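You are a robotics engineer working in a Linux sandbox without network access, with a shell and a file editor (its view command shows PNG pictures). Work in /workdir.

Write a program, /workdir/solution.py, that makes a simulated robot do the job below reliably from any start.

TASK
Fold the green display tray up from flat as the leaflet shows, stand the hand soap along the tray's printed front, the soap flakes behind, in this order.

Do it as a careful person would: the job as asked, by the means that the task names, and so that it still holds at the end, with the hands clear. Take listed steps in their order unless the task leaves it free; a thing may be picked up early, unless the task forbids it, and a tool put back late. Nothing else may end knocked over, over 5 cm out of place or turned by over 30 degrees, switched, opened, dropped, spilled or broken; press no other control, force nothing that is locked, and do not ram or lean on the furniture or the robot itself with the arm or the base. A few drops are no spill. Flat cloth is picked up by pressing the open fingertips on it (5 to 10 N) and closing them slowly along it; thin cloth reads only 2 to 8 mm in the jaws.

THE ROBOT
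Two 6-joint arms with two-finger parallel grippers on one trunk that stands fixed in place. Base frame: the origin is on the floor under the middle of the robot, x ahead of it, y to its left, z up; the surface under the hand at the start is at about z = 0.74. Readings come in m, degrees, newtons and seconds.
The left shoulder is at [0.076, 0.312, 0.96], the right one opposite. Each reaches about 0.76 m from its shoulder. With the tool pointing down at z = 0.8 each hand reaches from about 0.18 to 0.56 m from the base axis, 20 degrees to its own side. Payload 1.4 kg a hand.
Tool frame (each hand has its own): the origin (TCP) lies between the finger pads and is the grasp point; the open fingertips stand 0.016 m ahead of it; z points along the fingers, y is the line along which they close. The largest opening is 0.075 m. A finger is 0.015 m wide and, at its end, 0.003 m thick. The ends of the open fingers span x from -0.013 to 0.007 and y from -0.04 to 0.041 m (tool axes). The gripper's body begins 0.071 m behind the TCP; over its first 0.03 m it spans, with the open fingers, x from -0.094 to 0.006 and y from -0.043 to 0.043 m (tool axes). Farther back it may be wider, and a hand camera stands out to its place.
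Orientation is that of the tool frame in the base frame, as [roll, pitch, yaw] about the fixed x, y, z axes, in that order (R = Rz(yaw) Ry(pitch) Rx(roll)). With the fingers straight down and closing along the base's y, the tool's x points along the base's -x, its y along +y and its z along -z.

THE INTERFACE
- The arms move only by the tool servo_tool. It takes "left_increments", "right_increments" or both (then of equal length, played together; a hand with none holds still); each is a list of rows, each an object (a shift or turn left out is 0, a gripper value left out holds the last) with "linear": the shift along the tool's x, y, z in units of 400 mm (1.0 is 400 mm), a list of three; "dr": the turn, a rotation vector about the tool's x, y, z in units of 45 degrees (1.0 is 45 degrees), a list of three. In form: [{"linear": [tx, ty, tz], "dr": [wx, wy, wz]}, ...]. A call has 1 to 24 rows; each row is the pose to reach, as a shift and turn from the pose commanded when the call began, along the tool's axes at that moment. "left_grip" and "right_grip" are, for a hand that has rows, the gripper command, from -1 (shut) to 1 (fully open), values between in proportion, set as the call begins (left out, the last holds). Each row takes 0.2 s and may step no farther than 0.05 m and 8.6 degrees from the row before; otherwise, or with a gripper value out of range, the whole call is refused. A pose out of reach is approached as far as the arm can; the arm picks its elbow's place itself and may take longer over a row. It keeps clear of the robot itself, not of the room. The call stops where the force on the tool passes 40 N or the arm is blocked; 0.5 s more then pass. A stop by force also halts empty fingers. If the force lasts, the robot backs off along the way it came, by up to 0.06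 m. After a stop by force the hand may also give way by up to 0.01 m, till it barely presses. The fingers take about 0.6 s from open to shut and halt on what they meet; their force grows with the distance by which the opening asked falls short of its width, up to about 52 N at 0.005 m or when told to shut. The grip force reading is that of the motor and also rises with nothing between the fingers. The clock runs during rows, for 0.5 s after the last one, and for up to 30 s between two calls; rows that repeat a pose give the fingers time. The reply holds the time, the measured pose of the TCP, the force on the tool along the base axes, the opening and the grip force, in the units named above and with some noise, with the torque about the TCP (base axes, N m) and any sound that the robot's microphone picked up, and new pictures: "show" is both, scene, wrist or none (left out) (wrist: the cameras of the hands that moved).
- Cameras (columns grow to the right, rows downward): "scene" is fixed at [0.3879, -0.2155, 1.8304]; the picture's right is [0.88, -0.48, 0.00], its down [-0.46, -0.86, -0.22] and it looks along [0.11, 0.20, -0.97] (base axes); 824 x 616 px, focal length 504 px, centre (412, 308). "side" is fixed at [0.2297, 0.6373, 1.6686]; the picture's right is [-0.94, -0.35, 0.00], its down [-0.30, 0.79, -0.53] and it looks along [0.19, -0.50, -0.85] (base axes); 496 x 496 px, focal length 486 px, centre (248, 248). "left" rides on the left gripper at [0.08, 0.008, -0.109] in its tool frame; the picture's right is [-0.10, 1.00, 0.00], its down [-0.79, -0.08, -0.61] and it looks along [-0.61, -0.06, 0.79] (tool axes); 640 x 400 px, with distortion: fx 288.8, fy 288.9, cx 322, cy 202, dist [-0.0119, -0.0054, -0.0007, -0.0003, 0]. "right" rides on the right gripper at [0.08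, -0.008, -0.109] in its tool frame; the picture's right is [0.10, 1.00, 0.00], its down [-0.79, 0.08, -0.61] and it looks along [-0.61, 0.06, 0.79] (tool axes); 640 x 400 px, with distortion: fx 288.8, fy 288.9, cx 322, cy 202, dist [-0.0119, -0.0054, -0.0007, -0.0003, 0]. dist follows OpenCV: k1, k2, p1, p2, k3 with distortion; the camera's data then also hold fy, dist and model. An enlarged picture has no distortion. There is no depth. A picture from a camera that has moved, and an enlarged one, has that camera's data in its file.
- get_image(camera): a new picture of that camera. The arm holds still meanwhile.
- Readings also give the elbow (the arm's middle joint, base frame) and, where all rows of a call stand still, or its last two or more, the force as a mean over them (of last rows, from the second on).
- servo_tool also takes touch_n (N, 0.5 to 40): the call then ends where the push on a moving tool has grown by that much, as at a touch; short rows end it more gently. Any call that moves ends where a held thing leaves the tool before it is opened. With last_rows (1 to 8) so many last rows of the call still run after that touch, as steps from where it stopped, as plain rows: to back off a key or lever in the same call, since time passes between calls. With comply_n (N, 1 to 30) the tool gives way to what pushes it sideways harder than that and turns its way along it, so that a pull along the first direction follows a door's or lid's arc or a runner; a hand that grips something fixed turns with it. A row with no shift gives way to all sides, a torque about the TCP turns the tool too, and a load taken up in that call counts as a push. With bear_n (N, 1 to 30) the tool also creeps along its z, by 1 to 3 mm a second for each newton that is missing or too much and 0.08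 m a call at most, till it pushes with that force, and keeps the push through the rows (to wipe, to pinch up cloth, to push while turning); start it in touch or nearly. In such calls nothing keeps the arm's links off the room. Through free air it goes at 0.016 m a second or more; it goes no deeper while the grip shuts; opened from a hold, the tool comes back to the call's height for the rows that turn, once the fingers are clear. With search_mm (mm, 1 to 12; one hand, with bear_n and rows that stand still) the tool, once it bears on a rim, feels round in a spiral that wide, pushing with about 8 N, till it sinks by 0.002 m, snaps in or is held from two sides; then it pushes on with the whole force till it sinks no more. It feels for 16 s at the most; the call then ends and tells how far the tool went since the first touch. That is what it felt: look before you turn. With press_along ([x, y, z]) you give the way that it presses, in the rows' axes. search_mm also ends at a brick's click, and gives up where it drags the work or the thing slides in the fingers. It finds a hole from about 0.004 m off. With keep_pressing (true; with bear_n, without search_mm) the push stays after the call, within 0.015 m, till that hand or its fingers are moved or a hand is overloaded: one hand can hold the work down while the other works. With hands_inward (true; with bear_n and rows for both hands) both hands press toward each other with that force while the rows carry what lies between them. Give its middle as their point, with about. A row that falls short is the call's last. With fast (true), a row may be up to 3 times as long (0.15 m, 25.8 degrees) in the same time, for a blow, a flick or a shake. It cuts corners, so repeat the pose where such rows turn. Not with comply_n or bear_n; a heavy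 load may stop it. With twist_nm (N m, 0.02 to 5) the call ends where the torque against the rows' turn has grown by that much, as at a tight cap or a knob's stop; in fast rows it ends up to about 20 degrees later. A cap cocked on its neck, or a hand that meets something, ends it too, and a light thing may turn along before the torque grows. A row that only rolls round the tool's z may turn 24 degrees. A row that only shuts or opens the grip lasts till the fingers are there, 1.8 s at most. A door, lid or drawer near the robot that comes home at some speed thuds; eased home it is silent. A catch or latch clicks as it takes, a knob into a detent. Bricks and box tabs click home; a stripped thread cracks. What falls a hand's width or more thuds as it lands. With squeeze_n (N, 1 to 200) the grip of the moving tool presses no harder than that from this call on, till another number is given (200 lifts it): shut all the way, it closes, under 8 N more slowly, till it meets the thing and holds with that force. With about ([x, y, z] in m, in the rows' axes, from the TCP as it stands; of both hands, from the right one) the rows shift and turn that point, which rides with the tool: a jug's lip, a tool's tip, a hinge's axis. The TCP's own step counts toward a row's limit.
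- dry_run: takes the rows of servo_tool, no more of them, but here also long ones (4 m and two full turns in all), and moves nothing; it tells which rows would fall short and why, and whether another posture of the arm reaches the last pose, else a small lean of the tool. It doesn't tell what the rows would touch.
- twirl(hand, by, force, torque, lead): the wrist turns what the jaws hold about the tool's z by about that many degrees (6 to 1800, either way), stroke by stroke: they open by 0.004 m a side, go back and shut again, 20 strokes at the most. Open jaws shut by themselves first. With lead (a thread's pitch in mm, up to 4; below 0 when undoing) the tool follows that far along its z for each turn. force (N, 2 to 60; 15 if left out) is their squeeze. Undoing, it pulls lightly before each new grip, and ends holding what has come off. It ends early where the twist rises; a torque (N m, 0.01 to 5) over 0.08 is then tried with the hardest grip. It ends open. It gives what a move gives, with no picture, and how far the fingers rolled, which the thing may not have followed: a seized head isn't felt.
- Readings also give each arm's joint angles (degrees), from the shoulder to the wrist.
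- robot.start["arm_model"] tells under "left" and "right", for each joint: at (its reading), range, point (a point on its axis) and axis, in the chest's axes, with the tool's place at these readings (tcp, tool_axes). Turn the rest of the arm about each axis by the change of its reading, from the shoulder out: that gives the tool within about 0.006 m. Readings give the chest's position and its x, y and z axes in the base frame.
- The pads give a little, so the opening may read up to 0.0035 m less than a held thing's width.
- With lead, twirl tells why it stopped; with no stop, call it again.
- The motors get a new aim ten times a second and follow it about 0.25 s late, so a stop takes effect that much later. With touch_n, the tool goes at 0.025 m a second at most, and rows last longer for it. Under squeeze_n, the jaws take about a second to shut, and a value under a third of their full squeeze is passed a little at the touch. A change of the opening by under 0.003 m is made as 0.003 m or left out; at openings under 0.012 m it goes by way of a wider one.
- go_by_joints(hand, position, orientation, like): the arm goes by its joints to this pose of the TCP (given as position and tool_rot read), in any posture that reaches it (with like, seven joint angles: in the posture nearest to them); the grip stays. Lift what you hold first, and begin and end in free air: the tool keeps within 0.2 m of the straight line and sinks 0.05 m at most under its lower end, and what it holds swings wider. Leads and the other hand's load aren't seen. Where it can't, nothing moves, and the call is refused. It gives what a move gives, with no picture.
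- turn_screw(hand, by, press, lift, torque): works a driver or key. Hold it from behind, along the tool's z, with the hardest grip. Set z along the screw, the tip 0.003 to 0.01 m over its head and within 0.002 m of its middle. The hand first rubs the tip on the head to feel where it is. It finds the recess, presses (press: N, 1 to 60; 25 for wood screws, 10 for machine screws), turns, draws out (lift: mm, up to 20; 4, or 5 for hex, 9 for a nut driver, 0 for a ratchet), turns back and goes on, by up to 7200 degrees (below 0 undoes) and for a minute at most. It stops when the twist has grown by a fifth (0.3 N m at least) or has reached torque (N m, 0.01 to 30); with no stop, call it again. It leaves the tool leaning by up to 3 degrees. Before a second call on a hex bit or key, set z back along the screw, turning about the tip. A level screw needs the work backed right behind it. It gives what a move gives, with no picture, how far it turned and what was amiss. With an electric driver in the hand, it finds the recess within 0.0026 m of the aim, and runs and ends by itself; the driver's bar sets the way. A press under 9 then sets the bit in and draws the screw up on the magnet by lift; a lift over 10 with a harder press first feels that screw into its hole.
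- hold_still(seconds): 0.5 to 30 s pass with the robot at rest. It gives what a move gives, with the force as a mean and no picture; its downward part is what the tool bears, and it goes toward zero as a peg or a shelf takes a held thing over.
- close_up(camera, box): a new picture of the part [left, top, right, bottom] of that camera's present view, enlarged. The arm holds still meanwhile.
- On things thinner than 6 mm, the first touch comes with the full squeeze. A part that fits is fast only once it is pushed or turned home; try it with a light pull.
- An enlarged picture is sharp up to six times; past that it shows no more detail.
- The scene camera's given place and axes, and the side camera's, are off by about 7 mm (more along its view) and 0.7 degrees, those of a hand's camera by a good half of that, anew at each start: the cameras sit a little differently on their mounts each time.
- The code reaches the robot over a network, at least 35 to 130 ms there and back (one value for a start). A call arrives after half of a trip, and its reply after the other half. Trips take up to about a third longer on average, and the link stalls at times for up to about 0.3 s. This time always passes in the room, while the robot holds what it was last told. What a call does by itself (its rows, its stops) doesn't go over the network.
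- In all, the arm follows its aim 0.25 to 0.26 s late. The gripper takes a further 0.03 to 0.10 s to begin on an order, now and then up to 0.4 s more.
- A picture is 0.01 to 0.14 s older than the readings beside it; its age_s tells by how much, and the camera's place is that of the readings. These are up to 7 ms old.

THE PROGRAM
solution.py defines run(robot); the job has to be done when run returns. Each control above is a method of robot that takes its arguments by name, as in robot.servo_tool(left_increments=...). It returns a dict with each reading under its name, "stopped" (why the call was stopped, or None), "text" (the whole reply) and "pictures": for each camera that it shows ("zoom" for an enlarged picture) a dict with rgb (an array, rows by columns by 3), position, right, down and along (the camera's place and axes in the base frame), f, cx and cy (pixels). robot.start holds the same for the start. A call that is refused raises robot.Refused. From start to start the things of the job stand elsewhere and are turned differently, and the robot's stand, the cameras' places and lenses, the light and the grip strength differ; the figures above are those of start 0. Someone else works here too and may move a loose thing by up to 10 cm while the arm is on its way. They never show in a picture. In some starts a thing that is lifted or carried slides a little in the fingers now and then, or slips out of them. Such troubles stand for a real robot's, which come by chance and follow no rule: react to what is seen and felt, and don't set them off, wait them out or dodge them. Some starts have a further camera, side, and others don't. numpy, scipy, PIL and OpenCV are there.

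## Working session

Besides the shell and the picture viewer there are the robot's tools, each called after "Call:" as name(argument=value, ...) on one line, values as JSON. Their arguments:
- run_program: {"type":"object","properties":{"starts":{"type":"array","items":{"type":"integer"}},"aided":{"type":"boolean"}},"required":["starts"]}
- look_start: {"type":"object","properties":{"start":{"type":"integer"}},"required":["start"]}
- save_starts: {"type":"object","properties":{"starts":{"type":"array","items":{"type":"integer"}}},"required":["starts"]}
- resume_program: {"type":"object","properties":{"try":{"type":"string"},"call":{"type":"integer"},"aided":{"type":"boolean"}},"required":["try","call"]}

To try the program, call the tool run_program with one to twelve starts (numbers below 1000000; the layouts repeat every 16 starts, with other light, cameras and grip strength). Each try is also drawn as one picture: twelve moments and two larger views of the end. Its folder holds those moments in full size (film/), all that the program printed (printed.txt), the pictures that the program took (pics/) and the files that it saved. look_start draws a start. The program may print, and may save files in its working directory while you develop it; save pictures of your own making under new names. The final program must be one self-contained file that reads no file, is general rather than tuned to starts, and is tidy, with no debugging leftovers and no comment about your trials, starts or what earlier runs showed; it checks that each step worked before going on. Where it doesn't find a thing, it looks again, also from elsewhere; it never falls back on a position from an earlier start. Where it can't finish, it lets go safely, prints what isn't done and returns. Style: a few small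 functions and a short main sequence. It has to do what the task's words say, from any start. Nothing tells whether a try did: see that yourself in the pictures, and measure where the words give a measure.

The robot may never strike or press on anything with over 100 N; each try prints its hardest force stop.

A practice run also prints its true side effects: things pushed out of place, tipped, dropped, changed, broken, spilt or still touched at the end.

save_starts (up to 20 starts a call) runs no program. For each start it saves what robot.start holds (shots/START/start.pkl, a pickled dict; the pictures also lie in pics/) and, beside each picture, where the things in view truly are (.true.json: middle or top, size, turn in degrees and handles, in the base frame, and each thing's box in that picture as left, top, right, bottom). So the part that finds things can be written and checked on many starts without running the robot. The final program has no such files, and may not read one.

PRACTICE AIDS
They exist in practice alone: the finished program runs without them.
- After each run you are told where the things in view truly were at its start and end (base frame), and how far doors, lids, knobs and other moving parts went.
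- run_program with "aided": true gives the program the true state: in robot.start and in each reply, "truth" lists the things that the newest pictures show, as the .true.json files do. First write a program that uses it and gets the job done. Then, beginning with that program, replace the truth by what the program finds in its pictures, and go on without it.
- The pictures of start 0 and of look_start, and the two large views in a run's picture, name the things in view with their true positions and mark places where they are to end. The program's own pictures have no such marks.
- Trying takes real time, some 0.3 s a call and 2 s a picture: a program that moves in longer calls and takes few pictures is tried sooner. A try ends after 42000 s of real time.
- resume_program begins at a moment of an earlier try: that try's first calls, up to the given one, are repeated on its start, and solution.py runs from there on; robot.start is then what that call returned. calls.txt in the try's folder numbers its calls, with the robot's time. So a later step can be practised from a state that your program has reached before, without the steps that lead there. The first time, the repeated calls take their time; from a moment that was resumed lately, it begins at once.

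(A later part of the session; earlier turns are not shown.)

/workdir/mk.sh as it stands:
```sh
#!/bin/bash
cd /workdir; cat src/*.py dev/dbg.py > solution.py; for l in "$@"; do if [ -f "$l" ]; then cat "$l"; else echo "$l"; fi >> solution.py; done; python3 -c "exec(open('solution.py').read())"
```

```bash
cd /workdir && cat src/h_fold.py src/i_main.py
```

```text
# ---------------------------------------------------------------- making room

def wall_place(world, yaw):
    """Where a long wall is raised with the tray turned so: near, but with both creases well on the table."""
    return np.array([max(0.37, world.edge + 0.022 + HALF_WIDTH * cosd(yaw) + 0.06 * abs(sind(yaw))), 0, yaw])


def end_place(world):
    return np.array([max(0.38, world.edge + 0.075), 0, 0])


def free_of_work(world, route):
    """How far each spot of the table is from where the tray goes along a route and the hands work on it."""
    tray, taken = world.tray, np.zeros(GRID.shape[:2], np.uint8)
    outline = apply(inv(tray.T), tray.corners()) * (1.15, 1.08, 1)
    places = [tray.place, *route]
    areas = [np.vstack([apply(on_table(*(a + (b - a) * s)), outline) for s in (k / 4, k / 4 + 0.25)])
             for a, b in zip(places, places[1:]) for k in range(4)]
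    areas += [apply(on_table(*place), cuboid((-0.19, 0.19), (-0.2, 0.2), [0])) for place in route]
    areas += [apply(on_table(*route[-1]), np.r_[cuboid((-0.12, 0.15), (-0.45, 0.45), [0]), cuboid([0.22], (-0.33, 0.33), [0])])]
    for area in areas:
        cv2.fillConvexPoly(taken, cv2.convexHull(np.c_[cells(area)[::-1]].astype(np.int32)), 1)
    return depth_in(1 - taken)


def standing_walls(tray):
    return [side for side in (-1, 1) if tray['wall', side] > 60]


def ready(world, *route):
    """Make room for the work at some places; tells whether the tray stands at the first, else moves it there."""
    tray, free = world.tray, free_of_work(world, route)
    while in_the_way := [box for box in world.boxes if free[cells(box.corners())].min() == 0]:
        if not any(move_aside(world, box, free - 0.01) for box in sorted(in_the_way, key=lambda box: box.T[0, 3])):
            raise Trouble('the boxes cannot be moved out of the way')
    if (np.abs(tray.place - route[0]) < ((0.015, 0.025, 4) if len(route) == 1 else (0.02, 0.025, 8))).all():
        return True
    if standing_walls(tray):
        pull_by_wall(world, route[0])
    else:
        drag(world, route[0])


def approach(world, arm, T, grip):
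    arm.go(T, grip=grip)
    peek(world, [arm], world.tray)


def pin(arm, T, force):
    arm.settle(raised(T, 0.015), 0.002)
    arm.glide(T, (T, -force * Z), pace=(0.005, 6))


def unpin(arm, height):
    T = arm.target
    arm.glide((T, 0), (raised(T, height), 0))


def drag(world, goal):
    """Press two fingertips on the flat blank and slide it to a goal; this cannot turn it."""
    tray, sides = world.tray, sorted(SIGNS, key=lambda side: -side * (world.tray.place[2] + goal[2]))
    for pitch, side in itertools.product((0, 10, 20), sides):
        arm, touch = world.arms[side], astride(pose(rot(Z, 90), (-0.02, 0.04 * side, 0)), 1, 0, CARD, 0, 0, pitch)
        if can_reach(arm, [tray.T @ touch, raised(tray.T @ touch, 0.08), on_table(*goal) @ touch]):
            break
    else:
        raise Trouble('the tray is out of reach')
    arm.other.travel(ASIDE)
    approach(world, arm, raised(tray.T @ touch, 0.08), grip=OPEN)
    pin(arm, tray.T @ touch, 12)
    pull = (on_table(*goal) - tray.T)[:3, 3]
    arm.glide(on_table(*goal) @ touch, push=-12 * Z + 5.5 * pull / max(np.linalg.norm(pull), 0.02), pace=(0.01, 4))
    tray.place = goal.copy()
    unpin(arm, 0.06)


# ---------------------------------------------------------------- the long walls

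PIN = -0.0085   # how far outward of a crease the card is pinned while that crease is bent


def sprung_back(angle):
    """The angle at which a crease comes to rest after it was bent this far."""
    return 0.7 * (angle - 13)


def stroke(arm, hinge, way, span, top):
    """Pin the card with one fingertip, catch the flap's edge with the other and rock the hand to bend the crease."""
    gap, inward = span + 0.005, -4 * hinge[:3, 0]

    def at(lean, width=gap, x=PIN):
        return astride(hinge, way, x, 0, lean, -width / 2)

    level = at(-2, OPEN, -0.012)
    arm.glide(raised(level, 0.012), grip=OPEN)
    arm.settle(within=0.002)
    arm.contact = np.array([0, -way * 0.018, TIP])
    arm.glide(level, (level, -6 * Z), pace=(0.004, 6))
    arm.glide(at((-2, -2.7, -1.4)[arm.slips % 3]), hold=4, grip=gap, squeeze_n=30)
    arm.glide(push=inward - 26 * Z)
    arm.glide(hold=5, grip=0.04, squeeze_n=17)
    arm.glide(at(top / 4), (at(top / 2), inward - 22 * Z), (at(top), inward - 18 * Z), pace=(0.02, 2))
    arm.slips = arm.slips + 1 if arm.width < 0.042 else 0
    arm.robot.hold_still(seconds=5)
    arm.glide(at(0.65 * top), pace=(0.02, 4), hold=0)
    arm.glide(at(8, OPEN, -0.012), push=-14 * Z, pace=(0.02, 4), grip=OPEN, squeeze_n=200)
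    arm.glide((level, -3 * Z), (raised(level, 0.012), 0))
    arm.contact = TIP * Z


def most_lean(arm, at, limit):
    """The largest lean, up to a limit of either sign, for which the arm reaches at(lean) clear of the trunk."""
    return next((lean for lean in np.linspace(limit, 0, 11) if can_reach(arm, [at(lean)])), 0)


def wall_hinge(arm, side):
    """Where an arm works on a wall's crease, in the tray frame, and the way that keeps its camera outside."""
    return pose(np.c_[side * X, side * Y, Z], (side * HALF_WIDTH, 0.06 * arm.side, CARD)), arm.side * side


def grip_wall(arm, hinge, way, angle, lean):
    """Slip a finger under a wall that has begun to rise and shut the hand on its faces; tells at what radius."""
    edge = WALL * np.array([cosd(angle), sind(angle)])
    depth = min(0.018, edge[1] / cosd(lean))
    x, z = edge + depth * np.array([sind(lean), -cosd(lean)])
    near = min(0.03, depth * cosd(angle - lean) / sind(angle - lean) + 0.008)
    under = astride(hinge, way, x + 0.012, z, lean, 0.025)
    arm.glide(under @ pose(p=-(depth + 0.012) * Z), grip=0.05)
    arm.settle(within=0.002)
    arm.glide(under, pace=(0.008, 6))
    arm.glide(astride(hinge, way, x + 0.002, z, lean, near / 2), grip=near, hold=2)
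    arm.glide(hold=4, grip=0, squeeze_n=45)
    if not 0.001 < arm.width < 0.005:
        raise Trouble('a wall was not gripped')
    return WALL - depth


def let_wall_go(arm):
    arm.glide(arm.T, push=0, grip=0.05, squeeze_n=200, hold=2)
    arm.glide(arm.target @ pose(p=-0.04 * Z))


def pull_by_wall(world, goal):
    """Pinch a standing wall and slide and turn the tray to a goal."""
    tray, sides = world.tray, sorted(SIGNS, key=lambda side: -side * (world.tray.place[2] + goal[2]))
    for side, wall in itertools.product(sides, standing_walls(tray)):
        arm = world.arms[side]
        frame, way = wall_hinge(arm, wall)
        hold = astride(frame, way, 0, WALL - 0.018)
        poses = [tray.T @ hold, raised(tray.T @ hold, 0.06)]
        if can_reach(arm, poses, world.boxes, 0.05) and can_reach(arm, [on_table(*goal) @ hold]):
            break
    else:
        raise Trouble('the tray is out of reach')
    arm.other.travel(ASIDE)
    approach(world, arm, raised(tray.T @ hold, 0.06), grip=OPEN)
    grip_wall(arm, tray.T @ frame, way, tray['wall', wall], 0)
    arm.glide(tray.T @ hold, on_table(*goal) @ hold, push=-2 * Z, pace=(0.01, 4))
    tray.place = goal.copy()
    let_wall_go(arm)


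def wall_is_up(tray, side):
    return tray['wall', side] > (70 if max(tray['ear', side, end] for end in SIGNS) > EAR_IN else 78)


def rocking_room(arm, tray, side):
    """How far a hand can rock inward over a wall's crease."""
    frame, way = wall_hinge(arm, side)
    if arm.solve(astride(tray.T @ frame, way, -0.009, 0.012, -2, -OPEN / 2), NEUTRAL, 80)[1] > 0.001:
        return 0
    return most_lean(arm, lambda lean: astride(tray.T @ frame, way, PIN, 0, lean, -WALL / 2), 45)


def raise_wall(world):
    """Bend the handier long wall up till a finger fits under it; then pinch it and roll it well past upright."""
    tray = world.tray
    place = wall_place(world, np.copysign(30 + 250 * max(world.edge - 0.26, 0), tray.place[2]))  # aslant, for room to lean
    first = [] if standing_walls(tray) else [wall_place(world, tray.place[2])]
    if not ready(world, *first, place, end_place(world)):
        return
    arm = world.arms[np.sign(place[2])]
    side = max((side for side in (-1, 1) if not wall_is_up(tray, side)),
               key=lambda side: max(tray['wall', side], 10) + min(rocking_room(arm, tray, side), 40))
    angle, (frame, way) = tray['wall', side], wall_hinge(arm, side)
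    out = most_lean(arm, lambda lean: astride(tray.T @ frame, way, 0.065, 0.03, lean, 0.025), -20)
    arm.other.travel(ASIDE)
    approach(world, arm, astride(tray.T @ frame, way, 0.02, 0.075), grip=OPEN)
    top = rocking_room(arm, tray, side)
    if angle - out < (50 if sprung_back(angle + top) > angle + 4 else 40):
        tray.hoped = {('wall', side): max(sprung_back(angle + top), angle + 4)}
        return stroke(arm, tray.T @ frame, way, WALL, top)
    tray.hoped, out = {('wall', side): 84}, max(out, min(0, angle - 55))
    radius = grip_wall(arm, tray.T @ frame, way, angle, out)

    def at(lean):
        return astride(tray.T @ frame, way, -radius * sind(lean), radius * cosd(lean), lean)

    arm.glide(at(out), push=-4 * Z, hold=3)
    tray.place = place
    top = most_lean(arm, at, 50 if angle < 65 else 55)
    arm.glide(at(out), push=-2 * Z)
    arm.glide(*map(at, np.linspace(out, top, 9)), push=-9 * Z, pace=(0.01, 7))
    arm.robot.hold_still(seconds=15)
    arm.glide(*map(at, np.linspace(top, -3, 9)), push=-3 * Z)
    let_wall_go(arm)


# ---------------------------------------------------------------- the ears and the ends

EAR_IN = 65     # degrees from which an ear counts as folded


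def end_frame(tray, end, across, along=HALF_LENGTH, z=0.0):
    return tray.T @ pose(np.c_[end * Y, -end * X, Z], (across, end * along, z))


def hold_floor(world, end, back, force):
    """Pin the floor with the other hand's shut fingers, `back` from the middle and leaning away from an end."""
    def at(z):
        return astride(end_frame(world.tray, end, -0.02, -back), end, 0, z, 25)

    arm = world.arms[-end]
    arm.other.travel(ASIDE)
    approach(world, arm, at(0.09), grip=0)
    pin(arm, at(CARD), force)
    return arm


def fold_ear(world, arm, side, end):
    """Sweep an ear inward with one finger and pinch it flat against its wall."""
    tray = world.tray

    def at(x, y, z=0.026, width=0.045):
        hinge = tray.T @ pose(np.c_[side * X, side * Y, Z], (side * HALF_WIDTH, end * y, 0))
        return astride(hinge, side * end, WALL * cosd(tray['wall', side]) + x, z, 0, -width / 2, 38)

    arm.go(at(0.022, 0.15, 0.065), 0.1 if abs(arm.T[1, 3] - tray.place[1]) < 0.2 else CLEAR, grip=0.045)
    arm.settle(within=0.003)
    out, tray.hoped['ear', side, end] = WALL * cosd(tray['wall', side]), 88
    arm.glide(at(0.022, 0.15), at(-0.012, 0.15), at(-0.027, 0.132), at(-0.03, 0.105), at(-0.024, 0.072), pace=(0.01, 6))
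    arm.glide(at(-out, 0.072, width=0), hold=5, grip=0, squeeze_n=25)
    note('  ear', arm.width)
    pinched = arm.width
    arm.glide(at(-out - 0.068, 0.072, width=0.068), grip=0.068, squeeze_n=200, pace=(0.012, 6))
    arm.glide(raised(arm.target, 0.05))
    if pinched < 0.005:
        raise Trouble('an ear was missed')


def fold_ears(world, end):
    if ready(world, end_place(world)):
        holder = hold_floor(world, end, 0.045, 13)
        for side in SIGNS[::-1]:
            if world.tray['ear', side, end] < EAR_IN:
                fold_ear(world, holder.other, side, end)
        unpin(holder, 0.07)


def close_end(world, end):
    """Crease an end flap till a finger fits under it; then roll it over the ears and lock it."""
    tray, arm = world.tray, world.arms[end]
    if not ready(world, end_place(world)):
        return
    flat = tray.faces()[1 + FLAPS.index(('inner', end)), :, 2].max() < TABLE + 0.012
    holder = hold_floor(world, end, 0.038 if flat else 0.01, 16)
    if flat:
        hinge = end_frame(tray, end, -0.003, INNER_HINGE, CARD)
        arm.go(astride(hinge, end, 0.02, 0.04), grip=OPEN)
        top = most_lean(arm, lambda lean: astride(hinge, end, PIN, 0, lean, -WALL / 2), 40 - max(tray['inner', end], 0))
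        tray.hoped = {('inner', end): sprung_back(tray['inner', end] + top)}
        stroke(arm, hinge, end, FLAP_END - INNER_HINGE, top)
        unpin(holder, 0.07)
    else:
        tray.hoped = {(crease, end): 90 for crease in ('outer', 'top', 'inner')}
        tray.hoped |= {flap: 89 for side in SIGNS for flap in (('wall', side), ('ear', side, end))}
        tray.pressed.discard(end)
        tray.clicks.pop(end, None)
        arm.clicks = holder.clicks = 0
        curled = tray['outer', end] > 30 and tray['top', end] + tray['inner', end] > 50
        (shove_end if curled else roll_end)(arm, tray, end)
        lock_end(holder, tray, end)


def finger_at(tray, end, x, z, lean, across=38, push=(0, 0), width=0):
    """A hand leaning outward with its lower fingertip at millimetres from an end's lower crease, and its push."""
    hinge = end_frame(tray, end, across / 1000)
    return astride(hinge, end, x / 1000, z / 1000, -lean, width / 2000, -across / 5), hinge[:3, :3] @ (push[0], 0, push[1])


def roll_end(arm, tray, end):
    """Plough under an end flap, carry it up and over, and stay pressing on its top."""
    def through(*points, pace):
        arm.glide(*[finger_at(tray, end, *point) for point in points], pace=(pace, 6))

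    edge = 1000 * apply(inv(end_frame(tray, end, 0)), tray.faces()[1 + FLAPS.index(('inner', end)), 2:4]).mean(0)
    radius = np.clip(edge[0] - 0.42 * edge[2] - 4, 62, 96)      # the finger's back then just meets the flap's edge
    arc = [(r * cosd(turn), r * sind(turn), lean, across)
           for turn, share, lean, across in ((15, 0.9, 44, 0), (35, 0.6, 46, 12), (60, 0.2, 54, 25))
           for r in [80 + (radius - 80) * share]]
    arm.go(finger_at(tray, end, 128, 30, 44, 0)[0], grip=0)
    arm.settle(within=0.002)
    through((125, 3, 44, 0, (0, -1.5)), (radius, 3, 44, 0, (-3, -1.5)), pace=0.008)
    through(*arc, (3, 80, 65, 38, (-2, 0)), pace=0.01)
    through((-12, 76, 72, 38, (-4, -2)), (-19, 66, 72, 38, (-4, -7)), (-15, 54, 72, 38, (-3, -16)), pace=0.005)


def shove_end(arm, tray, end):
    """Push a flap that has sprung back curled upright with one finger, and stay pressing on its top with the other."""
    def at(x, z, lean, push=(0, 0)):
        return finger_at(tray, end, x, z, lean, 38, push, 36)

    arm.go(at(95, 35, 55)[0], grip=0.036)
    arm.settle(within=0.002)
    arm.glide(at(45, 30, 62), at(15, 37, 68, (-2, 0)), at(1, 37, 68, (-3, 0)), pace=(0.008, 6))
    arm.glide(at(1, 22, 68, (-3, -12)), pace=(0.005, 6))


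def lock_end(arm, tray, end):
    """Pinch the inner wall to the outer, little by little, till its tabs find their slots; the other hand presses them home."""
    hinge, presser = end_frame(tray, end, -0.02), arm.other

    def at(x, z, width, lean=0):
        return astride(hinge, end, x / 1000, z / 1000, lean, width / 2000, 35)

    def press(force):
        presser.glide(finger_at(tray, end, -13, 54, 72, 38, (-3, -force)), hold=2)

    def tuck():
        arm.glide(at(20, 85, 54, 12), pace=(0.015, 6), grip=0.054)
        arm.settle(within=0.002)
        arm.glide(at(20, 50, 54, 4), at(19, 32, 54), pace=(0.008, 6))
        for x, z, width in ((6, 26, 39), (3, 18, 30), (2, 14, 23), (1.5, 12, 18)):
            arm.glide(at(x, z, width), grip=width / 1000, pace=(0.004, 6), hold=2)
            if arm.lag[2] > 0.016:
                arm.glide((arm.target, -8 * Z), (arm.target, 0))
        note('  pinch', (1000 * arm.lag).round(), arm.width)
        return arm.width < 0.021 and arm.lag[2] < 0.02

    unpin(arm, 0.07)
    arm.glide(at(-15, 100, 54, 14), pace=(0.015, 6), grip=0.054)
    presser.glide(push=hinge[:3, :3] @ (-3, 0, -10))
    if presser.lag[2] < -0.018 or not (tuck() or tuck()):
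        raise Trouble('an end was not tucked in')
    if presser.width > 0.005:
        presser.glide(finger_at(tray, end, 20, 45, 72, width=36), finger_at(tray, end, 20, 70, 72))
        presser.glide(finger_at(tray, end, -13, 68, 72), grip=0, hold=3)
    press(7)
    for force, width in itertools.product((16, 22), np.arange(12.2, 5, -0.8)):
        arm.glide(at(1.5, 12, 10), grip=width / 1000, hold=4)
        press(force)
        tray.clicks[end] = arm.clicks + presser.clicks
        arm.glide(grip=0.017, hold=1)
        if arm.clicks + presser.clicks:
            break
    press(22)
    tray.clicks[end] = arm.clicks + presser.clicks
    note('  lock', force, round(width, 1), tray.clicks[end])
    presser.glide(finger_at(tray, end, -13, 62, 72), finger_at(tray, end, 10, 80, 65), finger_at(tray, end, 70, 110, 45))
    arm.glide(at(20, 16, 75), grip=OPEN, squeeze_n=200, hold=2)
    arm.glide(at(20, 85, 75, 8))


def press_home(world, end):
    """Press on the inner edge of a closed end's top, so that its tabs go all the way in."""
    def at(z):
        return astride(end_frame(tray, end, 0, HALF_LENGTH - 0.0055) @ pose(rot(Z, -90)), 1, 0, z)

    tray, arm = world.tray, world.arms[end]
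    if ready(world, end_place(world)):
        approach(world, arm, at(0.13), grip=OPEN)
        arm.glide(at(0.08), grip=0)
        pin(arm, at(WALL + 0.004), 24)
        unpin(arm, 0.05)
        tray.pressed.add(end)


# ---------------------------------------------------------------- the job

TRIES = 30


def walls_are_up(world):
    return all(wall_is_up(world.tray, side) for side in SIGNS)


def front_is_known(world):
    return world.tray.front


def ears_are_in(world, end):
    return all(world.tray['ear', side, end] > EAR_IN for side in SIGNS)


def end_is_closed(world, end):
    """Whether an end's outer wall has stayed upright since its tabs were heard, or its inner wall seen, to go down."""
    tray = world.tray
    return (end in tray.clicks and tray['outer', end] > 80
            and (tray.clicks[end] or tray['top', end] + tray['inner', end] > 155))


def end_is_home(world, end):
    return end in world.tray.pressed


JOB = [('raise the long walls', walls_are_up, raise_wall),
       ('find the printed front', front_is_known, find_front),
       ('fold the left ears in', ears_are_in, fold_ears, 1),
       ('fold the right ears in', ears_are_in, fold_ears, -1),
       ('roll the left end over', end_is_closed, close_end, 1),
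       ('press the left end home', end_is_home, press_home, 1),
       ('roll the right end over', end_is_closed, close_end, -1),
       ('press the right end home', end_is_home, press_home, -1)]
JOB += [(f'stand {kind} box {k + 1} in the tray', in_berth, stand_in_tray, kind, k)
        for kind, count in COUNTS.items() for k in range(count)]


def let_go(world, arm):
    """Stand a box that is still held on the table, open the hand and lift it off the work and away from the other."""
    arm.contact = TIP * Z
    for box in [box for box in world.boxes if box.holder is arm]:
        spot = next(free_spots(world, arm, box), None)
        if arm.width > box.size[1] - 0.008 and spot is not None:
            flip = 180 * (abs(wrap(yaw_of(spot) - yaw_of(box.T))) > 90)
            set_down(world, arm, box, spot @ pose(rot(Z, flip)))
        else:
            world.boxes.remove(box)
    arm.load = 0
    arm.swing(arm.q, grip=min(arm.width + 0.02, OPEN), squeeze_n=200, hold=2)
    back = arm.solve(arm.T @ pose(p=-0.04 * Z), arm.q, lever=0.05)[0]
    outward = -3 * np.eye(6)[0] * (np.linalg.norm(arm.wrist - arm.other.wrist) < 0.2)
    arm.swing(*[q + k * outward for k, q in enumerate(arm.lifted(back, 0.1), 1)])


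def attempt(world, step, *arguments):
    """Carry out a step; tells whether it went without trouble. After trouble both hands let go."""
    try:
        step(world, *arguments)
        return True
    except (Trouble, world.robot.Refused) as trouble:
        print('Trouble:', trouble)
    arms = [] if step is let_go else world.arms_in_turn()
    for _ in range(3):
        arms = [arm for arm in arms if not attempt(world, let_go, arm)]
    return False


def next_step(world):
    return next((entry for entry in JOB if not entry[1](world, *entry[3:])), None)


def work(world):
    """Look the work over and do the first thing that is not done, until all is or one thing will not go."""
    tries = dict.fromkeys(JOB, 0)
    while any(attempt(world, survey) for _ in range(2)) and (entry := next_step(world)) and tries[entry] < TRIES:
        tries[entry] += 1
        note('==', entry[0])
        attempt(world, *entry[2:])


def run(robot):
    world = World(robot)
    for arm in world.arms.values():
        arm.get_in_step()
    if any(attempt(world, explore) for _ in range(4)):
        work(world)
    undone = JOB[JOB.index(next_step(world)):] if next_step(world) else []
    print('Not done: ' + '; '.join(entry[0] for entry in undone) if undone else 'The tray is folded and filled.')
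```

```bash
cd /workdir && cat dev/dbg.py dev/lg.sh; cat dev/calls.py | head -60
```

```text
np.set_printoptions(precision=4, suppress=True, linewidth=200)
import pickle,os,time
HANDS=('left','right'); SIDE={'left':1,'right':-1}
import builtins
LOG=[True]
def print(*a,**k):
    if RECORD:
        with open('log.txt','a') as f: builtins.print(*a,file=f)
    if not RECORD or str(a[0]).startswith(('Not done','The tray is')): builtins.print(*a,**k)
def note(*a): print(*a)
def ints(v): return ','.join('%d'%round(x) for x in v)
def tr(r):
    t=r['truth']; return t['things'] if isinstance(t,dict) else t
def true_place(t):
    x=[x for x in t if x['name']=='green display tray'][0]
    return [*x['centre'][:2],(x['yaw']+180)%180-90]
def true_boxes(t):
    return [Box(k,pose(rot(Z,x['yaw']),x['centre'])) for x in t if x['name'].endswith('box') for k in ['soap' if 'hand' in x['name'] else 'flakes']]
def box_error(b,B):
    t=min([c for c in B if c.kind==b.kind] or [b],key=lambda c:apart(c.T,b.T)[0])
    return np.r_[(b.T-t.T)[:3,3]*1000,wrap(yaw_of(b.T)-yaw_of(t.T),180)].round(1)
def record(n,name,k,r):
    if not RECORD: return
    if isinstance(r,dict):
        r=dict(r); P=r['pictures']={c:dict(p) for c,p in r.get('pictures',{}).items()}
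        for c,p in P.items(): cv2.imwrite('c%03d.png'%n,np.asarray(p.pop('rgb'),np.uint8)[...,::-1])
    with open('replies.pkl','ab') as f: pickle.dump((n,name,k,r),f)
RECORD=True
class Counted:
    def __init__(s,robot,n=0): s.__dict__.update(r=robot,n=n,start=robot.start,Refused=robot.Refused,truth={},last=None)
    def __getattr__(s,name):
        f=getattr(s.r,name)
        def call(**k):
            s.n+=1
            try: r=f(**k)
            except s.Refused as e: record(s.n,name,k,str(e)); raise
            record(s.n,name,k,r)
            if r.get('truth'):
                s.last=tr(r)
                for x in s.last:
                    if not x['name'].endswith('box'): s.truth[x['name']]=x
            return r
        return call
def flapname(n,front):
    w=n.split()[3:]; s={'front':front,'back':-front}; e={'left':-front,'right':front}
    if w[0] in s: return ('wall',s[w[0]])
    if w[-1]=='ear': return ('ear',s[w[1]],e[w[0]])
    return ({'outer':'outer','wall':'top','inner':'inner'}[w[1]],e[w[0]])
def short(f): return f[0][0].upper()+''.join('+' if k>0 else '-' for k in f[1:])
def true_tray(world):
    t=world.robot.truth; x=t.get('green display tray')
    if not x: return None
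    y=x['yaw']+90; ref=world.tray.place[2]; T=Tray([*x['centre'][:2],ref+wrap(y-ref,180)]); T.front=-1 if abs(wrap(y-ref))<90 else 1
    for x in t.values():
        if 'now' in x: T.angles[FLAPS.index(flapname(x['name'],T.front))]=x['now']
    return T
def state(world):
    t,T=world.tray,true_tray(world); s='%.3f,%.3f,%.0f'%tuple(t.place)
    if T: s+=' err %.0f,%.0f,%.1f'%tuple((t.place-T.place)*(1000,1000,1))
    for f in FLAPS:
        if abs(t[f])>=3 or T and abs(T[f])>=3: s+=' %s%.0f'%(short(f),t[f])+('/%.0f'%T[f] if T else '')
    return s
def save(world,tag):
    if not RECORD: return
    st=dict(n=world.robot.n,world={k:v for k,v in world.__dict__.items() if k!='robot'})
    robots=[a.__dict__.pop('robot') for a in world.arms.values()]; rep=[a.__dict__.pop('reply',None) for a in world.arms.values()]
    pickle.dump(st,open(tag+'.pkl','wb'))
    for a,r,q in zip(world.arms.values(),robots,rep): a.robot,a.reply=r,q
class Un(pickle.Unpickler):
    def find_class(s,m,n): return globals()[n] if n in('Arm','Tray','Box') else super().find_class(m,n)
def restore(robot,path):
    st=Un(open('/workdir/runs/'+path+'.pkl','rb')).load(); w=World.__new__(World); w.__dict__.update(st['world']); w.robot=Counted(robot,st['n'])
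    for a in w.arms.values(): a.robot=w.robot; a.__dict__.setdefault('tints',[])
    w.__dict__.setdefault('scene_tints',[])
    w.tray.__dict__.setdefault('clicks',{e:2 for e in SIGNS if w.tray['outer',e]>80})
    return w
import sys,types
_m=sys.modules['solmod']=types.ModuleType('solmod')
for _c in (Arm,Tray,Box): _c.__module__='solmod'; setattr(_m,_c.__name__,_c)
_survey,_peek,_fit,_run,_explore,_steer=survey,peek,fit,run,explore,steer
T0=time.time()
def survey(world):
    save(world,'pre%d'%world.robot.n); n=world.robot.n
    _survey(world); B=true_boxes(world.robot.last or [])
    print('[%d] %ds'%(n,time.time()-T0),state(world),*[b.kind[0]+str(box_error(b,B)) for b in world.boxes if B and b.holder])
def explore(world):
    _explore(world); print('edge %.3f'%world.edge,*[b.kind[0]+str(b.T[:2,3].round(2)) for b in world.boxes]); world.robot.n
SHARE=0
def fit(*a):
    global SHARE
    SHARE=_fit(*a); return SHARE
def peek(world,arms,*things):
    arm=arms[0]
    n=world.robot.n+1; p0=world.tray.place.copy(); b0=[t.shift.copy() for t in things if t.kind!='tray']
    try: return _peek(world,arms,*things)
    finally:
        d=(apply(arm.T,TIP*Z)-apply(arm.chain(arm.reading+arm.usual_offset)[0],TIP*Z))*1000
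        print('  pk',n,arm.name[0],'%.2f'%SHARE,'tip',ints(d),*(['T',ints((world.tray.place-p0)*(1000,1000,1))] if world.tray in things else []),*[t.kind[0]+' '+ints((t.shift-b)*np.repeat([1000,1],3)) for t,b in zip([t for t in things if t.kind!='tray'],b0)])
RESUME=None; UNTIL=None
def pick(robot,names):
    if isinstance(names,str): return names
    def miss(name):
        w=restore(robot,name); return sum(np.abs(a.chain(a.reading)[0][:3,3]-robot.start[a.name+'_position']).sum() for a in w.arms.values())
    name=min(names,key=miss); print('resumed',name,'%.4f'%miss(name)); return name
def run(robot):
    if RESUME: return work(restore(robot,pick(robot,RESUME)))
    RECORD and pickle.dump(robot.start,open('start.pkl','wb')); _run(Counted(robot))
MAXT=[8]; MAXN=1400
_attempt,_next_step=attempt,next_step
class Enough(Exception): pass
def attempt(world,step,*a):
    if MAXT[0]<=0 and step not in (let_go,survey) or world.robot.__dict__.get('n',0)>MAXN: raise Enough
    if UNTIL and step not in (let_go,survey,explore) and eval(UNTIL): raise Enough
    ok=_attempt(world,step,*a)
    if not ok and step is not let_go: MAXT[0]-=1
    return ok
_run2=run
def run(robot):
    try: _run2(robot)
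    except Enough: print('Not done: cut off by the development cap')
#!/bin/bash
# lg.sh RUN : anomalies only
awk '/^\[/{n=$1} /^==/{s=$0} /Trouble|SHORT|tracked|there|lock|calibr/ || (/^STOP/ && !/left the tool/) || (/^  pk/ && $4<0.8) {print n, substr($0,1,130)} /^==/{c[$0]++} END{for(k in c) if(c[k]>1) printf "%s x%d; ", substr(k,4),c[k]; print ""}' /workdir/runs/$1/log.txt
# python3 dev/calls.py RUN a b [names]
import pickle,sys
f=open('/workdir/runs/%s/replies.pkl'%sys.argv[1],'rb'); a,b=int(sys.argv[2]),int(sys.argv[3]); names=sys.argv[4].split(',') if len(sys.argv)>4 else []
last={}
while True:
    try: n,name,k,r=pickle.load(f)
    except EOFError: break
    if a<=n<=b:
        if isinstance(r,str): print(n,name,r); continue
        arm='left' if 'left_increments' in k else 'right' if 'right_increments' in k else None
        t=r.get('truth'); t=(t['things'] if isinstance(t,dict) else t) if t else []
        s='%d %s'%(n,k.get('camera') or (arm or name)[0])
        if arm: s+=' %s r%d %.0fs %s w%.0f F%s %s %s'%(''.join('%s=%.2f'%(a[-4:],b) for a,b in k.items() if 'incre' not in a),len(k[arm+'_increments']),r['time_s'],','.join('%d'%round(v*1000) for v in r[arm+'_position']),1000*r[arm+'_grip_width'],','.join('%d'%round(v) for v in r[arm+'_contact_force']),r.get('heard') or '',(r.get('stopped') or '')[:40])
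        for x in t:
            nm=x['name'].replace('green display ','').replace('tray ','')
            if any(q==nm or (q!='tray' and q in nm) for q in names):
                v='%s:%s'%(''.join(w[0] for w in nm.split()),'%.0f'%x['now'] if 'now' in x else '%d,%d,%d/%.0f'%(*[c*1000 for c in x['centre']],x['yaw']))
                if 'box' not in nm and last.get(nm)!=v or 'box' in nm: s+=' '+v
                last[nm]=v
        print(s)
```

```bash
cd /workdir && rm -rf dev/src_106 && cp -r src dev/src_106 && rm -rf runs/097_start54 runs/101_start8[01379] runs/101_start9* && ./mk.sh && du -sh runs && tail -3 solution.py
```

```text
198M	runs
def run(robot):
    try: _run2(robot)
    except Enough: print('Not done: cut off by the development cap')
```

Call:
run_program(starts=[80,81,85,90,98,99,148,150,151,136,137,139], aided=true)

```text
start 80: the program ran to its end; ended at 1839 s after 839 calls; force stops 0; side effects: none; picture: runs/107_start80/film.png
truly, at the start (base frame, m): green display tray middle [0.485, 0.008, 0.741], turned -120.0 degrees; hand soap box middle [0.682, 0.291, 0.78], turned 11.0 degrees; hand soap box middle [0.484, 0.297, 0.78], turned -78.0 degrees; hand soap box middle [0.463, 0.451, 0.78], turned 28.0 degrees; soap flakes box middle [0.411, -0.279, 0.802], turned 106.0 degrees; soap flakes box middle [0.633, -0.306, 0.802], turned 153.0 degrees; green display tray right inner wall middle [0.389, -0.16, 0.741], turned to 0.0 degrees (shut 90.0, open 0.0); green display tray left front ear middle [0.476, 0.166, 0.741], turned to 0.0 degrees (shut 90.0, open 0.0); green display tray right wall top middle [0.403, -0.135, 0.741], turned to 0.0 degrees (shut 90.0, open 0.0)
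truly, at the end (base frame, m): green display tray middle [0.419, -0.008, 0.741], turned -91.0 degrees; hand soap box middle [0.386, -0.076, 0.783], turned -91.0 degrees; hand soap box middle [0.387, 0.061, 0.783], turned 89.0 degrees; hand soap box middle [0.386, -0.009, 0.783], turned -91.0 degrees; soap flakes box middle [0.45, -0.059, 0.805], turned 89.0 degrees; soap flakes box middle [0.45, 0.043, 0.805], turned -92.0 degrees; green display tray right wall top middle [0.417, -0.113, 0.794], turned to 89.2 degrees (shut 90.0, open 0.0); green display tray left wall top middle [0.421, 0.097, 0.794], turned to 93.0 degrees (shut 90.0, open 0.0); green display tray right front ear middle [0.383, -0.112, 0.767], turned to 89.5 degrees (shut 90.0, open 0.0); green display tray right outer wall middle [0.417, -0.117, 0.768], turned to 89.5 degrees (shut 90.0, open 0.0); green display tray right inner wall middle [0.417, -0.109, 0.768], turned to 90.0 degrees (shut 90.0, open 0.0); green display tray left front ear middle [0.387, 0.098, 0.767], turned to 89.5 degrees (shut 90.0, open 0.0); green display tray left outer wall middle [0.421, 0.1, 0.768], turned to 89.5 degrees (shut 90.0, open 0.0); green display tray left inner wall middle [0.421, 0.093, 0.768], turned to 86.2 degrees (shut 90.0, open 0.0); green display tray right back ear middle [0.452, -0.114, 0.767], turned to 89.5 degrees (shut 90.0, open 0.0); green display tray left back ear middle [0.456, 0.096, 0.767], turned to 89.5 degrees (shut 90.0, open 0.0)
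truly, parts that move: green display tray right inner wall turns from 90 (shut) to 0 (open) degrees: 0 at the start, -0.2 to 133.9 on the way, 90 at the end; green display tray left front ear turns from 90 (shut) to 0 (open) degrees: 0 at the start, -5.1 to 161.6 on the way, 89.5 at the end; green display tray right wall top turns from 90 (shut) to 0 (open) degrees: 0 at the start, -0.3 to 90.5 on the way, 89.2 at the end; green display tray left inner wall turns from 90 (shut) to 0 (open) degrees: 0 at the start, 0 to 107.8 on the way, 86.2 at the end; green display tray left wall top turns from 90 (shut) to 0 (open) degrees: 0 at the start, -1.2 to 93.6 on the way, 93 at the end; green display tray left outer wall turns from 90 (shut) to 0 (open) degrees: 0 at the start, -0.1 to 89.9 on the way, 89.5 at the end; green display tray front wall turns from 90 (shut) to 0 (open) degrees: 0 at the start, 0 to 138.3 on the way, 90.1 at the end; green display tray left back ear turns from 90 (shut) to 0 (open) degrees: 0 at the start, -6.9 to 172 on the way, 89.5 at the end
The tray is folded and filled.

start 81: the program ran to its end; ended at 1952 s after 860 calls; force stops 1, the hardest at 40 N; side effects: none; picture: runs/107_start81/film.png
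truly, at the start (base frame, m): green display tray middle [0.293, 0.048, 0.741], turned -138.0 degrees; hand soap box middle [0.245, 0.416, 0.78], turned -104.0 degrees; hand soap box middle [0.329, 0.279, 0.78], turned -4.0 degrees; hand soap box middle [0.534, 0.371, 0.78], turned 176.0 degrees; soap flakes box middle [0.224, -0.219, 0.802], turned -6.0 degrees; soap flakes box middle [0.421, -0.243, 0.802], turned -35.0 degrees; green display tray right back ear middle [0.254, -0.105, 0.741], turned to 0.0 degrees (shut 90.0, open 0.0); green display tray left front ear middle [0.332, 0.201, 0.741], turned to 0.0 degrees (shut 90.0, open 0.0); green display tray right outer wall middle [0.193, -0.043, 0.741], turned to 0.0 degrees (shut 90.0, open 0.0); green display tray back wall middle [0.353, -0.017, 0.741], turned to 0.0 degrees (shut 90.0, open 0.0); green display tray right wall top middle [0.171, -0.063, 0.741], turned to 0.0 degrees (shut 90.0, open 0.0); green display tray left inner wall middle [0.437, 0.179, 0.741], turned to 0.0 degrees (shut 90.0, open 0.0); green display tray left wall top middle [0.415, 0.159, 0.741], turned to 0.0 degrees (shut 90.0, open 0.0); green display tray right inner wall middle [0.15, -0.083, 0.741], turned to 0.0 degrees (shut 90.0, open 0.0); green display tray left outer wall middle [0.393, 0.139, 0.741], turned to 0.0 degrees (shut 90.0, open 0.0); green display tray right front ear middle [0.137, 0.023, 0.741], turned to 0.0 degrees (shut 90.0, open 0.0)
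truly, at the end (base frame, m): green display tray middle [0.373, 0.001, 0.741], turned -90.0 degrees; hand soap box middle [0.34, -0.001, 0.783], turned 90.0 degrees; hand soap box middle [0.341, -0.066, 0.783], turned -90.0 degrees; hand soap box middle [0.339, 0.066, 0.783], turned 90.0 degrees; soap flakes box middle [0.401, -0.05, 0.805], turned 90.0 degrees; soap flakes box middle [0.403, 0.052, 0.805], turned 90.0 degrees; green display tray right wall top middle [0.373, -0.104, 0.794], turned to 94.5 degrees (shut 90.0, open 0.0); green display tray left wall top middle [0.372, 0.106, 0.795], turned to 87.3 degrees (shut 90.0, open 0.0); green display tray right outer wall middle [0.373, -0.107, 0.768], turned to 89.5 degrees (shut 90.0, open 0.0); green display tray right front ear middle [0.339, -0.104, 0.766], turned to 89.5 degrees (shut 90.0, open 0.0); green display tray right inner wall middle [0.373, -0.1, 0.768], turned to 84.7 degrees (shut 90.0, open 0.0); green display tray left front ear middle [0.338, 0.106, 0.766], turned to 89.5 degrees (shut 90.0, open 0.0); green display tray left outer wall middle [0.372, 0.11, 0.768], turned to 89.5 degrees (shut 90.0, open 0.0); green display tray left inner wall middle [0.372, 0.102, 0.769], turned to 91.9 degrees (shut 90.0, open 0.0); green display tray right back ear middle [0.408, -0.104, 0.767], turned to 89.5 degrees (shut 90.0, open 0.0); green display tray left back ear middle [0.407, 0.106, 0.767], turned to 89.5 degrees (shut 90.0, open 0.0)
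truly, parts that move: green display tray right back ear turns from 90 (shut) to 0 (open) degrees: 0 at the start, -6.7 to 172 on the way, 89.5 at the end; green display tray left front ear turns from 90 (shut) to 0 (open) degrees: 0 at the start, -5 to 164.4 on the way, 89.5 at the end; green display tray right outer wall turns from 90 (shut) to 0 (open) degrees: 0 at the start, -0.2 to 89.5 on the way, 89.5 at the end; green display tray back wall turns from 90 (shut) to 0 (open) degrees: 0 at the start, 0 to 139.6 on the way, 89.4 at the end; green display tray right wall top turns from 90 (shut) to 0 (open) degrees: 0 at the start, -0.4 to 98.2 on the way, 94.5 at the end; green display tray left inner wall turns from 90 (shut) to 0 (open) degrees: 0 at the start, 0 to 129.8 on the way, 91.9 at the end; green display tray left wall top turns from 90 (shut) to 0 (open) degrees: 0 at the start, -0.3 to 88.8 on the way, 87.3 at the end; green display tray right inner wall turns from 90 (shut) to 0 (open) degrees: 0 at the start, 0 to 95.6 on the way, 84.7 at the end
The tray is folded and filled.

start 85: the program ran to its end; ended at 1931 s after 883 calls; force stops 0; side effects: none; picture: runs/107_start85/film.png
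truly, at the start (base frame, m): green display tray middle [0.484, 0.096, 0.741], turned -94.0 degrees; hand soap box middle [0.556, 0.491, 0.78], turned -2.0 degrees; hand soap box middle [0.672, 0.39, 0.78], turned 81.0 degrees; hand soap box middle [0.625, 0.278, 0.78], turned 4.0 degrees; soap flakes box middle [0.449, -0.255, 0.802], turned -98.0 degrees; soap flakes box middle [0.698, -0.194, 0.802], turned 97.0 degrees; green display tray right front ear middle [0.387, -0.029, 0.741], turned to 0.0 degrees (shut 90.0, open 0.0); green display tray right inner wall middle [0.469, -0.097, 0.741], turned to 0.0 degrees (shut 90.0, open 0.0); green display tray right wall top middle [0.471, -0.068, 0.741], turned to 0.0 degrees (shut 90.0, open 0.0); green display tray right outer wall middle [0.473, -0.038, 0.741], turned to 0.0 degrees (shut 90.0, open 0.0); green display tray front wall middle [0.396, 0.103, 0.741], turned to 0.0 degrees (shut 90.0, open 0.0); green display tray right back ear middle [0.56, -0.042, 0.741], turned to 0.0 degrees (shut 90.0, open 0.0); green display tray back wall middle [0.572, 0.089, 0.741], turned to 0.0 degrees (shut 90.0, open 0.0); green display tray left inner wall middle [0.499, 0.29, 0.741], turned to 0.0 degrees (shut 90.0, open 0.0); green display tray left front ear middle [0.408, 0.235, 0.741], turned to 0.0 degrees (shut 90.0, open 0.0); green display tray left wall top middle [0.497, 0.261, 0.741], turned to 0.0 degrees (shut 90.0, open 0.0)
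truly, at the end (base frame, m): green display tray middle [0.414, 0.001, 0.741], turned -94.0 degrees; hand soap box middle [0.38, 0.0, 0.783], turned -94.0 degrees; hand soap box middle [0.376, -0.064, 0.783], turned -94.0 degrees; hand soap box middle [0.385, 0.068, 0.783], turned -94.0 degrees; soap flakes box middle [0.448, 0.05, 0.805], turned -95.0 degrees; soap flakes box middle [0.44, -0.052, 0.805], turned 84.0 degrees; green display tray right wall top middle [0.407, -0.104, 0.794], turned to 94.8 degrees (shut 90.0, open 0.0); green display tray left wall top middle [0.421, 0.106, 0.794], turned to 89.7 degrees (shut 90.0, open 0.0); green display tray right outer wall middle [0.407, -0.107, 0.768], turned to 89.5 degrees (shut 90.0, open 0.0); green display tray left front ear middle [0.387, 0.108, 0.767], turned to 89.5 degrees (shut 90.0, open 0.0); green display tray right front ear middle [0.372, -0.102, 0.767], turned to 89.5 degrees (shut 90.0, open 0.0); green display tray left outer wall middle [0.421, 0.109, 0.768], turned to 89.5 degrees (shut 90.0, open 0.0); green display tray right inner wall middle [0.407, -0.1, 0.768], turned to 84.4 degrees (shut 90.0, open 0.0); green display tray left inner wall middle [0.421, 0.102, 0.768], turned to 89.5 degrees (shut 90.0, open 0.0); green display tray right back ear middle [0.441, -0.106, 0.767], turned to 89.5 degrees (shut 90.0, open 0.0); green display tray left back ear middle [0.456, 0.103, 0.767], turned to 89.5 degrees (shut 90.0, open 0.0)
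truly, parts that move: green display tray right front ear turns from 90 (shut) to 0 (open) degrees: 0 at the start, -3.7 to 172 on the way, 89.5 at the end; green display tray right inner wall turns from 90 (shut) to 0 (open) degrees: 0 at the start, -0.1 to 97.8 on the way, 84.4 at the end; green display tray right wall top turns from 90 (shut) to 0 (open) degrees: 0 at the start, -0.2 to 98.1 on the way, 94.8 at the end; green display tray right outer wall turns from 90 (shut) to 0 (open) degrees: 0 at the start, -0.1 to 89.5 on the way, 89.5 at the end; green display tray front wall turns from 90 (shut) to 0 (open) degrees: 0 at the start, 0 to 137.4 on the way, 89.5 at the end; green display tray right back ear turns from 90 (shut) to 0 (open) degrees: 0 at the start, -8.3 to 172 on the way, 89.5 at the end; green display tray back wall turns from 90 (shut) to 0 (open) degrees: 0 at the start, 0 to 140.4 on the way, 89.4 at the end; green display tray left inner wall turns from 90 (shut) to 0 (open) degrees: 0 at the start, -0.2 to 123.1 on the way, 89.5 at the end
The tray is folded and filled.

start 90: the program ran to its end; ended at 1962 s after 853 calls; force stops 0; side effects: none; picture: runs/107_start90/film.png
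truly, at the start (base frame, m): green display tray middle [0.355, 0.002, 0.741], turned 105.0 degrees; hand soap box middle [0.447, 0.438, 0.78], turned -80.0 degrees; hand soap box middle [0.263, 0.311, 0.78], turned 17.0 degrees; hand soap box middle [0.411, 0.234, 0.78], turned 113.0 degrees; soap flakes box middle [0.563, -0.036, 0.802], turned 62.0 degrees; soap flakes box middle [0.332, -0.319, 0.802], turned -144.0 degrees; green display tray right inner wall middle [0.306, 0.19, 0.741], turned to 0.0 degrees (shut 90.0, open 0.0); green display tray right wall top middle [0.313, 0.161, 0.741], turned to 0.0 degrees (shut 90.0, open 0.0); green display tray right front ear middle [0.405, 0.152, 0.741], turned to 0.0 degrees (shut 90.0, open 0.0); green display tray right outer wall middle [0.321, 0.133, 0.741], turned to 0.0 degrees (shut 90.0, open 0.0); green display tray right back ear middle [0.238, 0.107, 0.741], turned to 0.0 degrees (shut 90.0, open 0.0); green display tray front wall middle [0.44, 0.025, 0.741], turned to 0.0 degrees (shut 90.0, open 0.0); green display tray back wall middle [0.27, -0.021, 0.741], turned to 0.0 degrees (shut 90.0, open 0.0); green display tray left inner wall middle [0.405, -0.186, 0.741], turned to 0.0 degrees (shut 90.0, open 0.0); green display tray left back ear middle [0.305, -0.148, 0.741], turned to 0.0 degrees (shut 90.0, open 0.0); green display tray left wall top middle [0.397, -0.157, 0.741], turned to 0.0 degrees (shut 90.0, open 0.0)
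truly, at the end (base frame, m): green display tray middle [0.38, 0.0, 0.741], turned 90.0 degrees; hand soap box middle [0.414, 0.064, 0.783], turned 89.0 degrees; hand soap box middle [0.413, -0.067, 0.783], turned -90.0 degrees; hand soap box middle [0.414, -0.003, 0.783], turned 90.0 degrees; soap flakes box middle [0.351, -0.052, 0.805], turned 90.0 degrees; soap flakes box middle [0.354, 0.047, 0.805], turned -90.0 degrees; green display tray right wall top middle [0.381, 0.105, 0.794], turned to 93.5 degrees (shut 90.0, open 0.0); green display tray left wall top middle [0.38, -0.105, 0.794], turned to 93.6 degrees (shut 90.0, open 0.0); green display tray right outer wall middle [0.381, 0.109, 0.768], turned to 89.5 degrees (shut 90.0, open 0.0); green display tray right back ear middle [0.346, 0.105, 0.767], turned to 89.5 degrees (shut 90.0, open 0.0); green display tray right inner wall middle [0.381, 0.101, 0.768], turned to 85.7 degrees (shut 90.0, open 0.0); green display tray left back ear middle [0.345, -0.105, 0.767], turned to 89.5 degrees (shut 90.0, open 0.0); green display tray left outer wall middle [0.38, -0.109, 0.768], turned to 89.5 degrees (shut 90.0, open 0.0); green display tray right front ear middle [0.415, 0.105, 0.767], turned to 89.5 degrees (shut 90.0, open 0.0); green display tray left inner wall middle [0.38, -0.101, 0.768], turned to 85.6 degrees (shut 90.0, open 0.0); green display tray left front ear middle [0.415, -0.105, 0.767], turned to 89.5 degrees (shut 90.0, open 0.0)
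truly, parts that move: green display tray right inner wall turns from 90 (shut) to 0 (open) degrees: 0 at the start, -0.1 to 107.7 on the way, 85.7 at the end; green display tray right wall top turns from 90 (shut) to 0 (open) degrees: 0 at the start, -0.4 to 95 on the way, 93.5 at the end; green display tray right front ear turns from 90 (shut) to 0 (open) degrees: 0 at the start, -6.7 to 172 on the way, 89.5 at the end; green display tray right outer wall turns from 90 (shut) to 0 (open) degrees: 0 at the start, -0.1 to 90.1 on the way, 89.5 at the end; green display tray right back ear turns from 90 (shut) to 0 (open) degrees: 0 at the start, -4.4 to 171.9 on the way, 89.5 at the end; green display tray front wall turns from 90 (shut) to 0 (open) degrees: 0 at the start, 0 to 139.3 on the way, 89.4 at the end; green display tray back wall turns from 90 (shut) to 0 (open) degrees: 0 at the start, 0 to 137.9 on the way, 89.4 at the end; green display tray left inner wall turns from 90 (shut) to 0 (open) degrees: 0 at the start, 0 to 106.2 on the way, 85.6 at the end
The tray is folded and filled.

start 98: the program ran to its end; ended at 1815 s after 813 calls; force stops 0; side effects: none; picture: runs/107_start98/film.png
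truly, at the start (base frame, m): green display tray middle [0.398, -0.09, 0.741], turned -134.0 degrees; hand soap box middle [0.374, 0.274, 0.78], turned -84.0 degrees; hand soap box middle [0.575, 0.324, 0.78], turned 49.0 degrees; hand soap box middle [0.267, 0.352, 0.78], turned -133.0 degrees; soap flakes box middle [0.313, -0.49, 0.802], turned 79.0 degrees; soap flakes box middle [0.432, -0.392, 0.802], turned -40.0 degrees; green display tray right wall top middle [0.283, -0.208, 0.741], turned to 0.0 degrees (shut 90.0, open 0.0); green display tray right inner wall middle [0.263, -0.229, 0.741], turned to 0.0 degrees (shut 90.0, open 0.0); green display tray right outer wall middle [0.304, -0.187, 0.741], turned to 0.0 degrees (shut 90.0, open 0.0); green display tray right back ear middle [0.369, -0.245, 0.741], turned to 0.0 degrees (shut 90.0, open 0.0); green display tray right front ear middle [0.244, -0.124, 0.741], turned to 0.0 degrees (shut 90.0, open 0.0); green display tray back wall middle [0.462, -0.151, 0.741], turned to 0.0 degrees (shut 90.0, open 0.0); green display tray front wall middle [0.335, -0.029, 0.741], turned to 0.0 degrees (shut 90.0, open 0.0); green display tray left back ear middle [0.552, -0.055, 0.741], turned to 0.0 degrees (shut 90.0, open 0.0); green display tray left outer wall middle [0.492, 0.007, 0.741], turned to 0.0 degrees (shut 90.0, open 0.0); green display tray left front ear middle [0.428, 0.065, 0.741], turned to 0.0 degrees (shut 90.0, open 0.0)
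truly, at the end (base frame, m): green display tray middle [0.381, -0.014, 0.741], turned -91.0 degrees; hand soap box middle [0.348, -0.016, 0.783], turned 89.0 degrees; hand soap box middle [0.347, -0.081, 0.783], turned -91.0 degrees; hand soap box middle [0.349, 0.052, 0.783], turned 89.0 degrees; soap flakes box middle [0.41, -0.065, 0.805], turned 88.0 degrees; soap flakes box middle [0.412, 0.033, 0.805], turned 88.0 degrees; green display tray left wall top middle [0.383, 0.091, 0.794], turned to 89.2 degrees (shut 90.0, open 0.0); green display tray right wall top middle [0.38, -0.119, 0.794], turned to 94.9 degrees (shut 90.0, open 0.0); green display tray left outer wall middle [0.383, 0.094, 0.768], turned to 89.5 degrees (shut 90.0, open 0.0); green display tray left front ear middle [0.349, 0.092, 0.767], turned to 89.5 degrees (shut 90.0, open 0.0); green display tray right outer wall middle [0.38, -0.123, 0.768], turned to 89.5 degrees (shut 90.0, open 0.0); green display tray right front ear middle [0.345, -0.119, 0.767], turned to 89.5 degrees (shut 90.0, open 0.0); green display tray left inner wall middle [0.383, 0.087, 0.768], turned to 90.0 degrees (shut 90.0, open 0.0); green display tray right inner wall middle [0.38, -0.116, 0.768], turned to 84.3 degrees (shut 90.0, open 0.0); green display tray left back ear middle [0.418, 0.09, 0.767], turned to 89.5 degrees (shut 90.0, open 0.0); green display tray right back ear middle [0.414, -0.12, 0.767], turned to 89.5 degrees (shut 90.0, open 0.0)
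truly, parts that move: green display tray right wall top turns from 90 (shut) to 0 (open) degrees: 0 at the start, -0.3 to 98.2 on the way, 94.9 at the end; green display tray right inner wall turns from 90 (shut) to 0 (open) degrees: 0 at the start, -0.1 to 88.9 on the way, 84.3 at the end; green display tray right outer wall turns from 90 (shut) to 0 (open) degrees: 0 at the start, -0.1 to 89.8 on the way, 89.5 at the end; green display tray right back ear turns from 90 (shut) to 0 (open) degrees: 0 at the start, -8.1 to 171 on the way, 89.5 at the end; green display tray right front ear turns from 90 (shut) to 0 (open) degrees: 0 at the start, -5.2 to 165.7 on the way, 89.5 at the end; green display tray back wall turns from 90 (shut) to 0 (open) degrees: 0 at the start, 0 to 140.3 on the way, 89.4 at the end; green display tray front wall turns from 90 (shut) to 0 (open) degrees: 0 at the start, 0 to 138.4 on the way, 90.2 at the end; green display tray left back ear turns from 90 (shut) to 0 (open) degrees: 0 at the start, -8.1 to 172 on the way, 89.5 at the end
The tray is folded and filled.

start 99: the program ran to its end; ended at 2026 s after 865 calls; force stops 0; side effects: none; picture: runs/107_start99/film.png
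truly, at the start (base frame, m): green display tray middle [0.453, -0.136, 0.741], turned 52.0 degrees; hand soap box middle [0.331, 0.129, 0.78], turned -178.0 degrees; hand soap box middle [0.495, 0.319, 0.78], turned -72.0 degrees; hand soap box middle [0.412, 0.243, 0.78], turned -175.0 degrees; soap flakes box middle [0.554, -0.442, 0.802], turned -125.0 degrees; soap flakes box middle [0.334, -0.47, 0.802], turned 17.0 degrees; green display tray left back ear middle [0.303, -0.186, 0.741], turned to 0.0 degrees (shut 90.0, open 0.0); green display tray left outer wall middle [0.369, -0.242, 0.741], turned to 0.0 degrees (shut 90.0, open 0.0); green display tray left wall top middle [0.351, -0.265, 0.741], turned to 0.0 degrees (shut 90.0, open 0.0); green display tray left inner wall middle [0.332, -0.288, 0.741], turned to 0.0 degrees (shut 90.0, open 0.0); green display tray left front ear middle [0.439, -0.293, 0.741], turned to 0.0 degrees (shut 90.0, open 0.0); green display tray back wall middle [0.384, -0.081, 0.741], turned to 0.0 degrees (shut 90.0, open 0.0); green display tray front wall middle [0.522, -0.19, 0.741], turned to 0.0 degrees (shut 90.0, open 0.0); green display tray right back ear middle [0.467, 0.022, 0.741], turned to 0.0 degrees (shut 90.0, open 0.0); green display tray right outer wall middle [0.537, -0.03, 0.741], turned to 0.0 degrees (shut 90.0, open 0.0); green display tray right front ear middle [0.603, -0.086, 0.741], turned to 0.0 degrees (shut 90.0, open 0.0)
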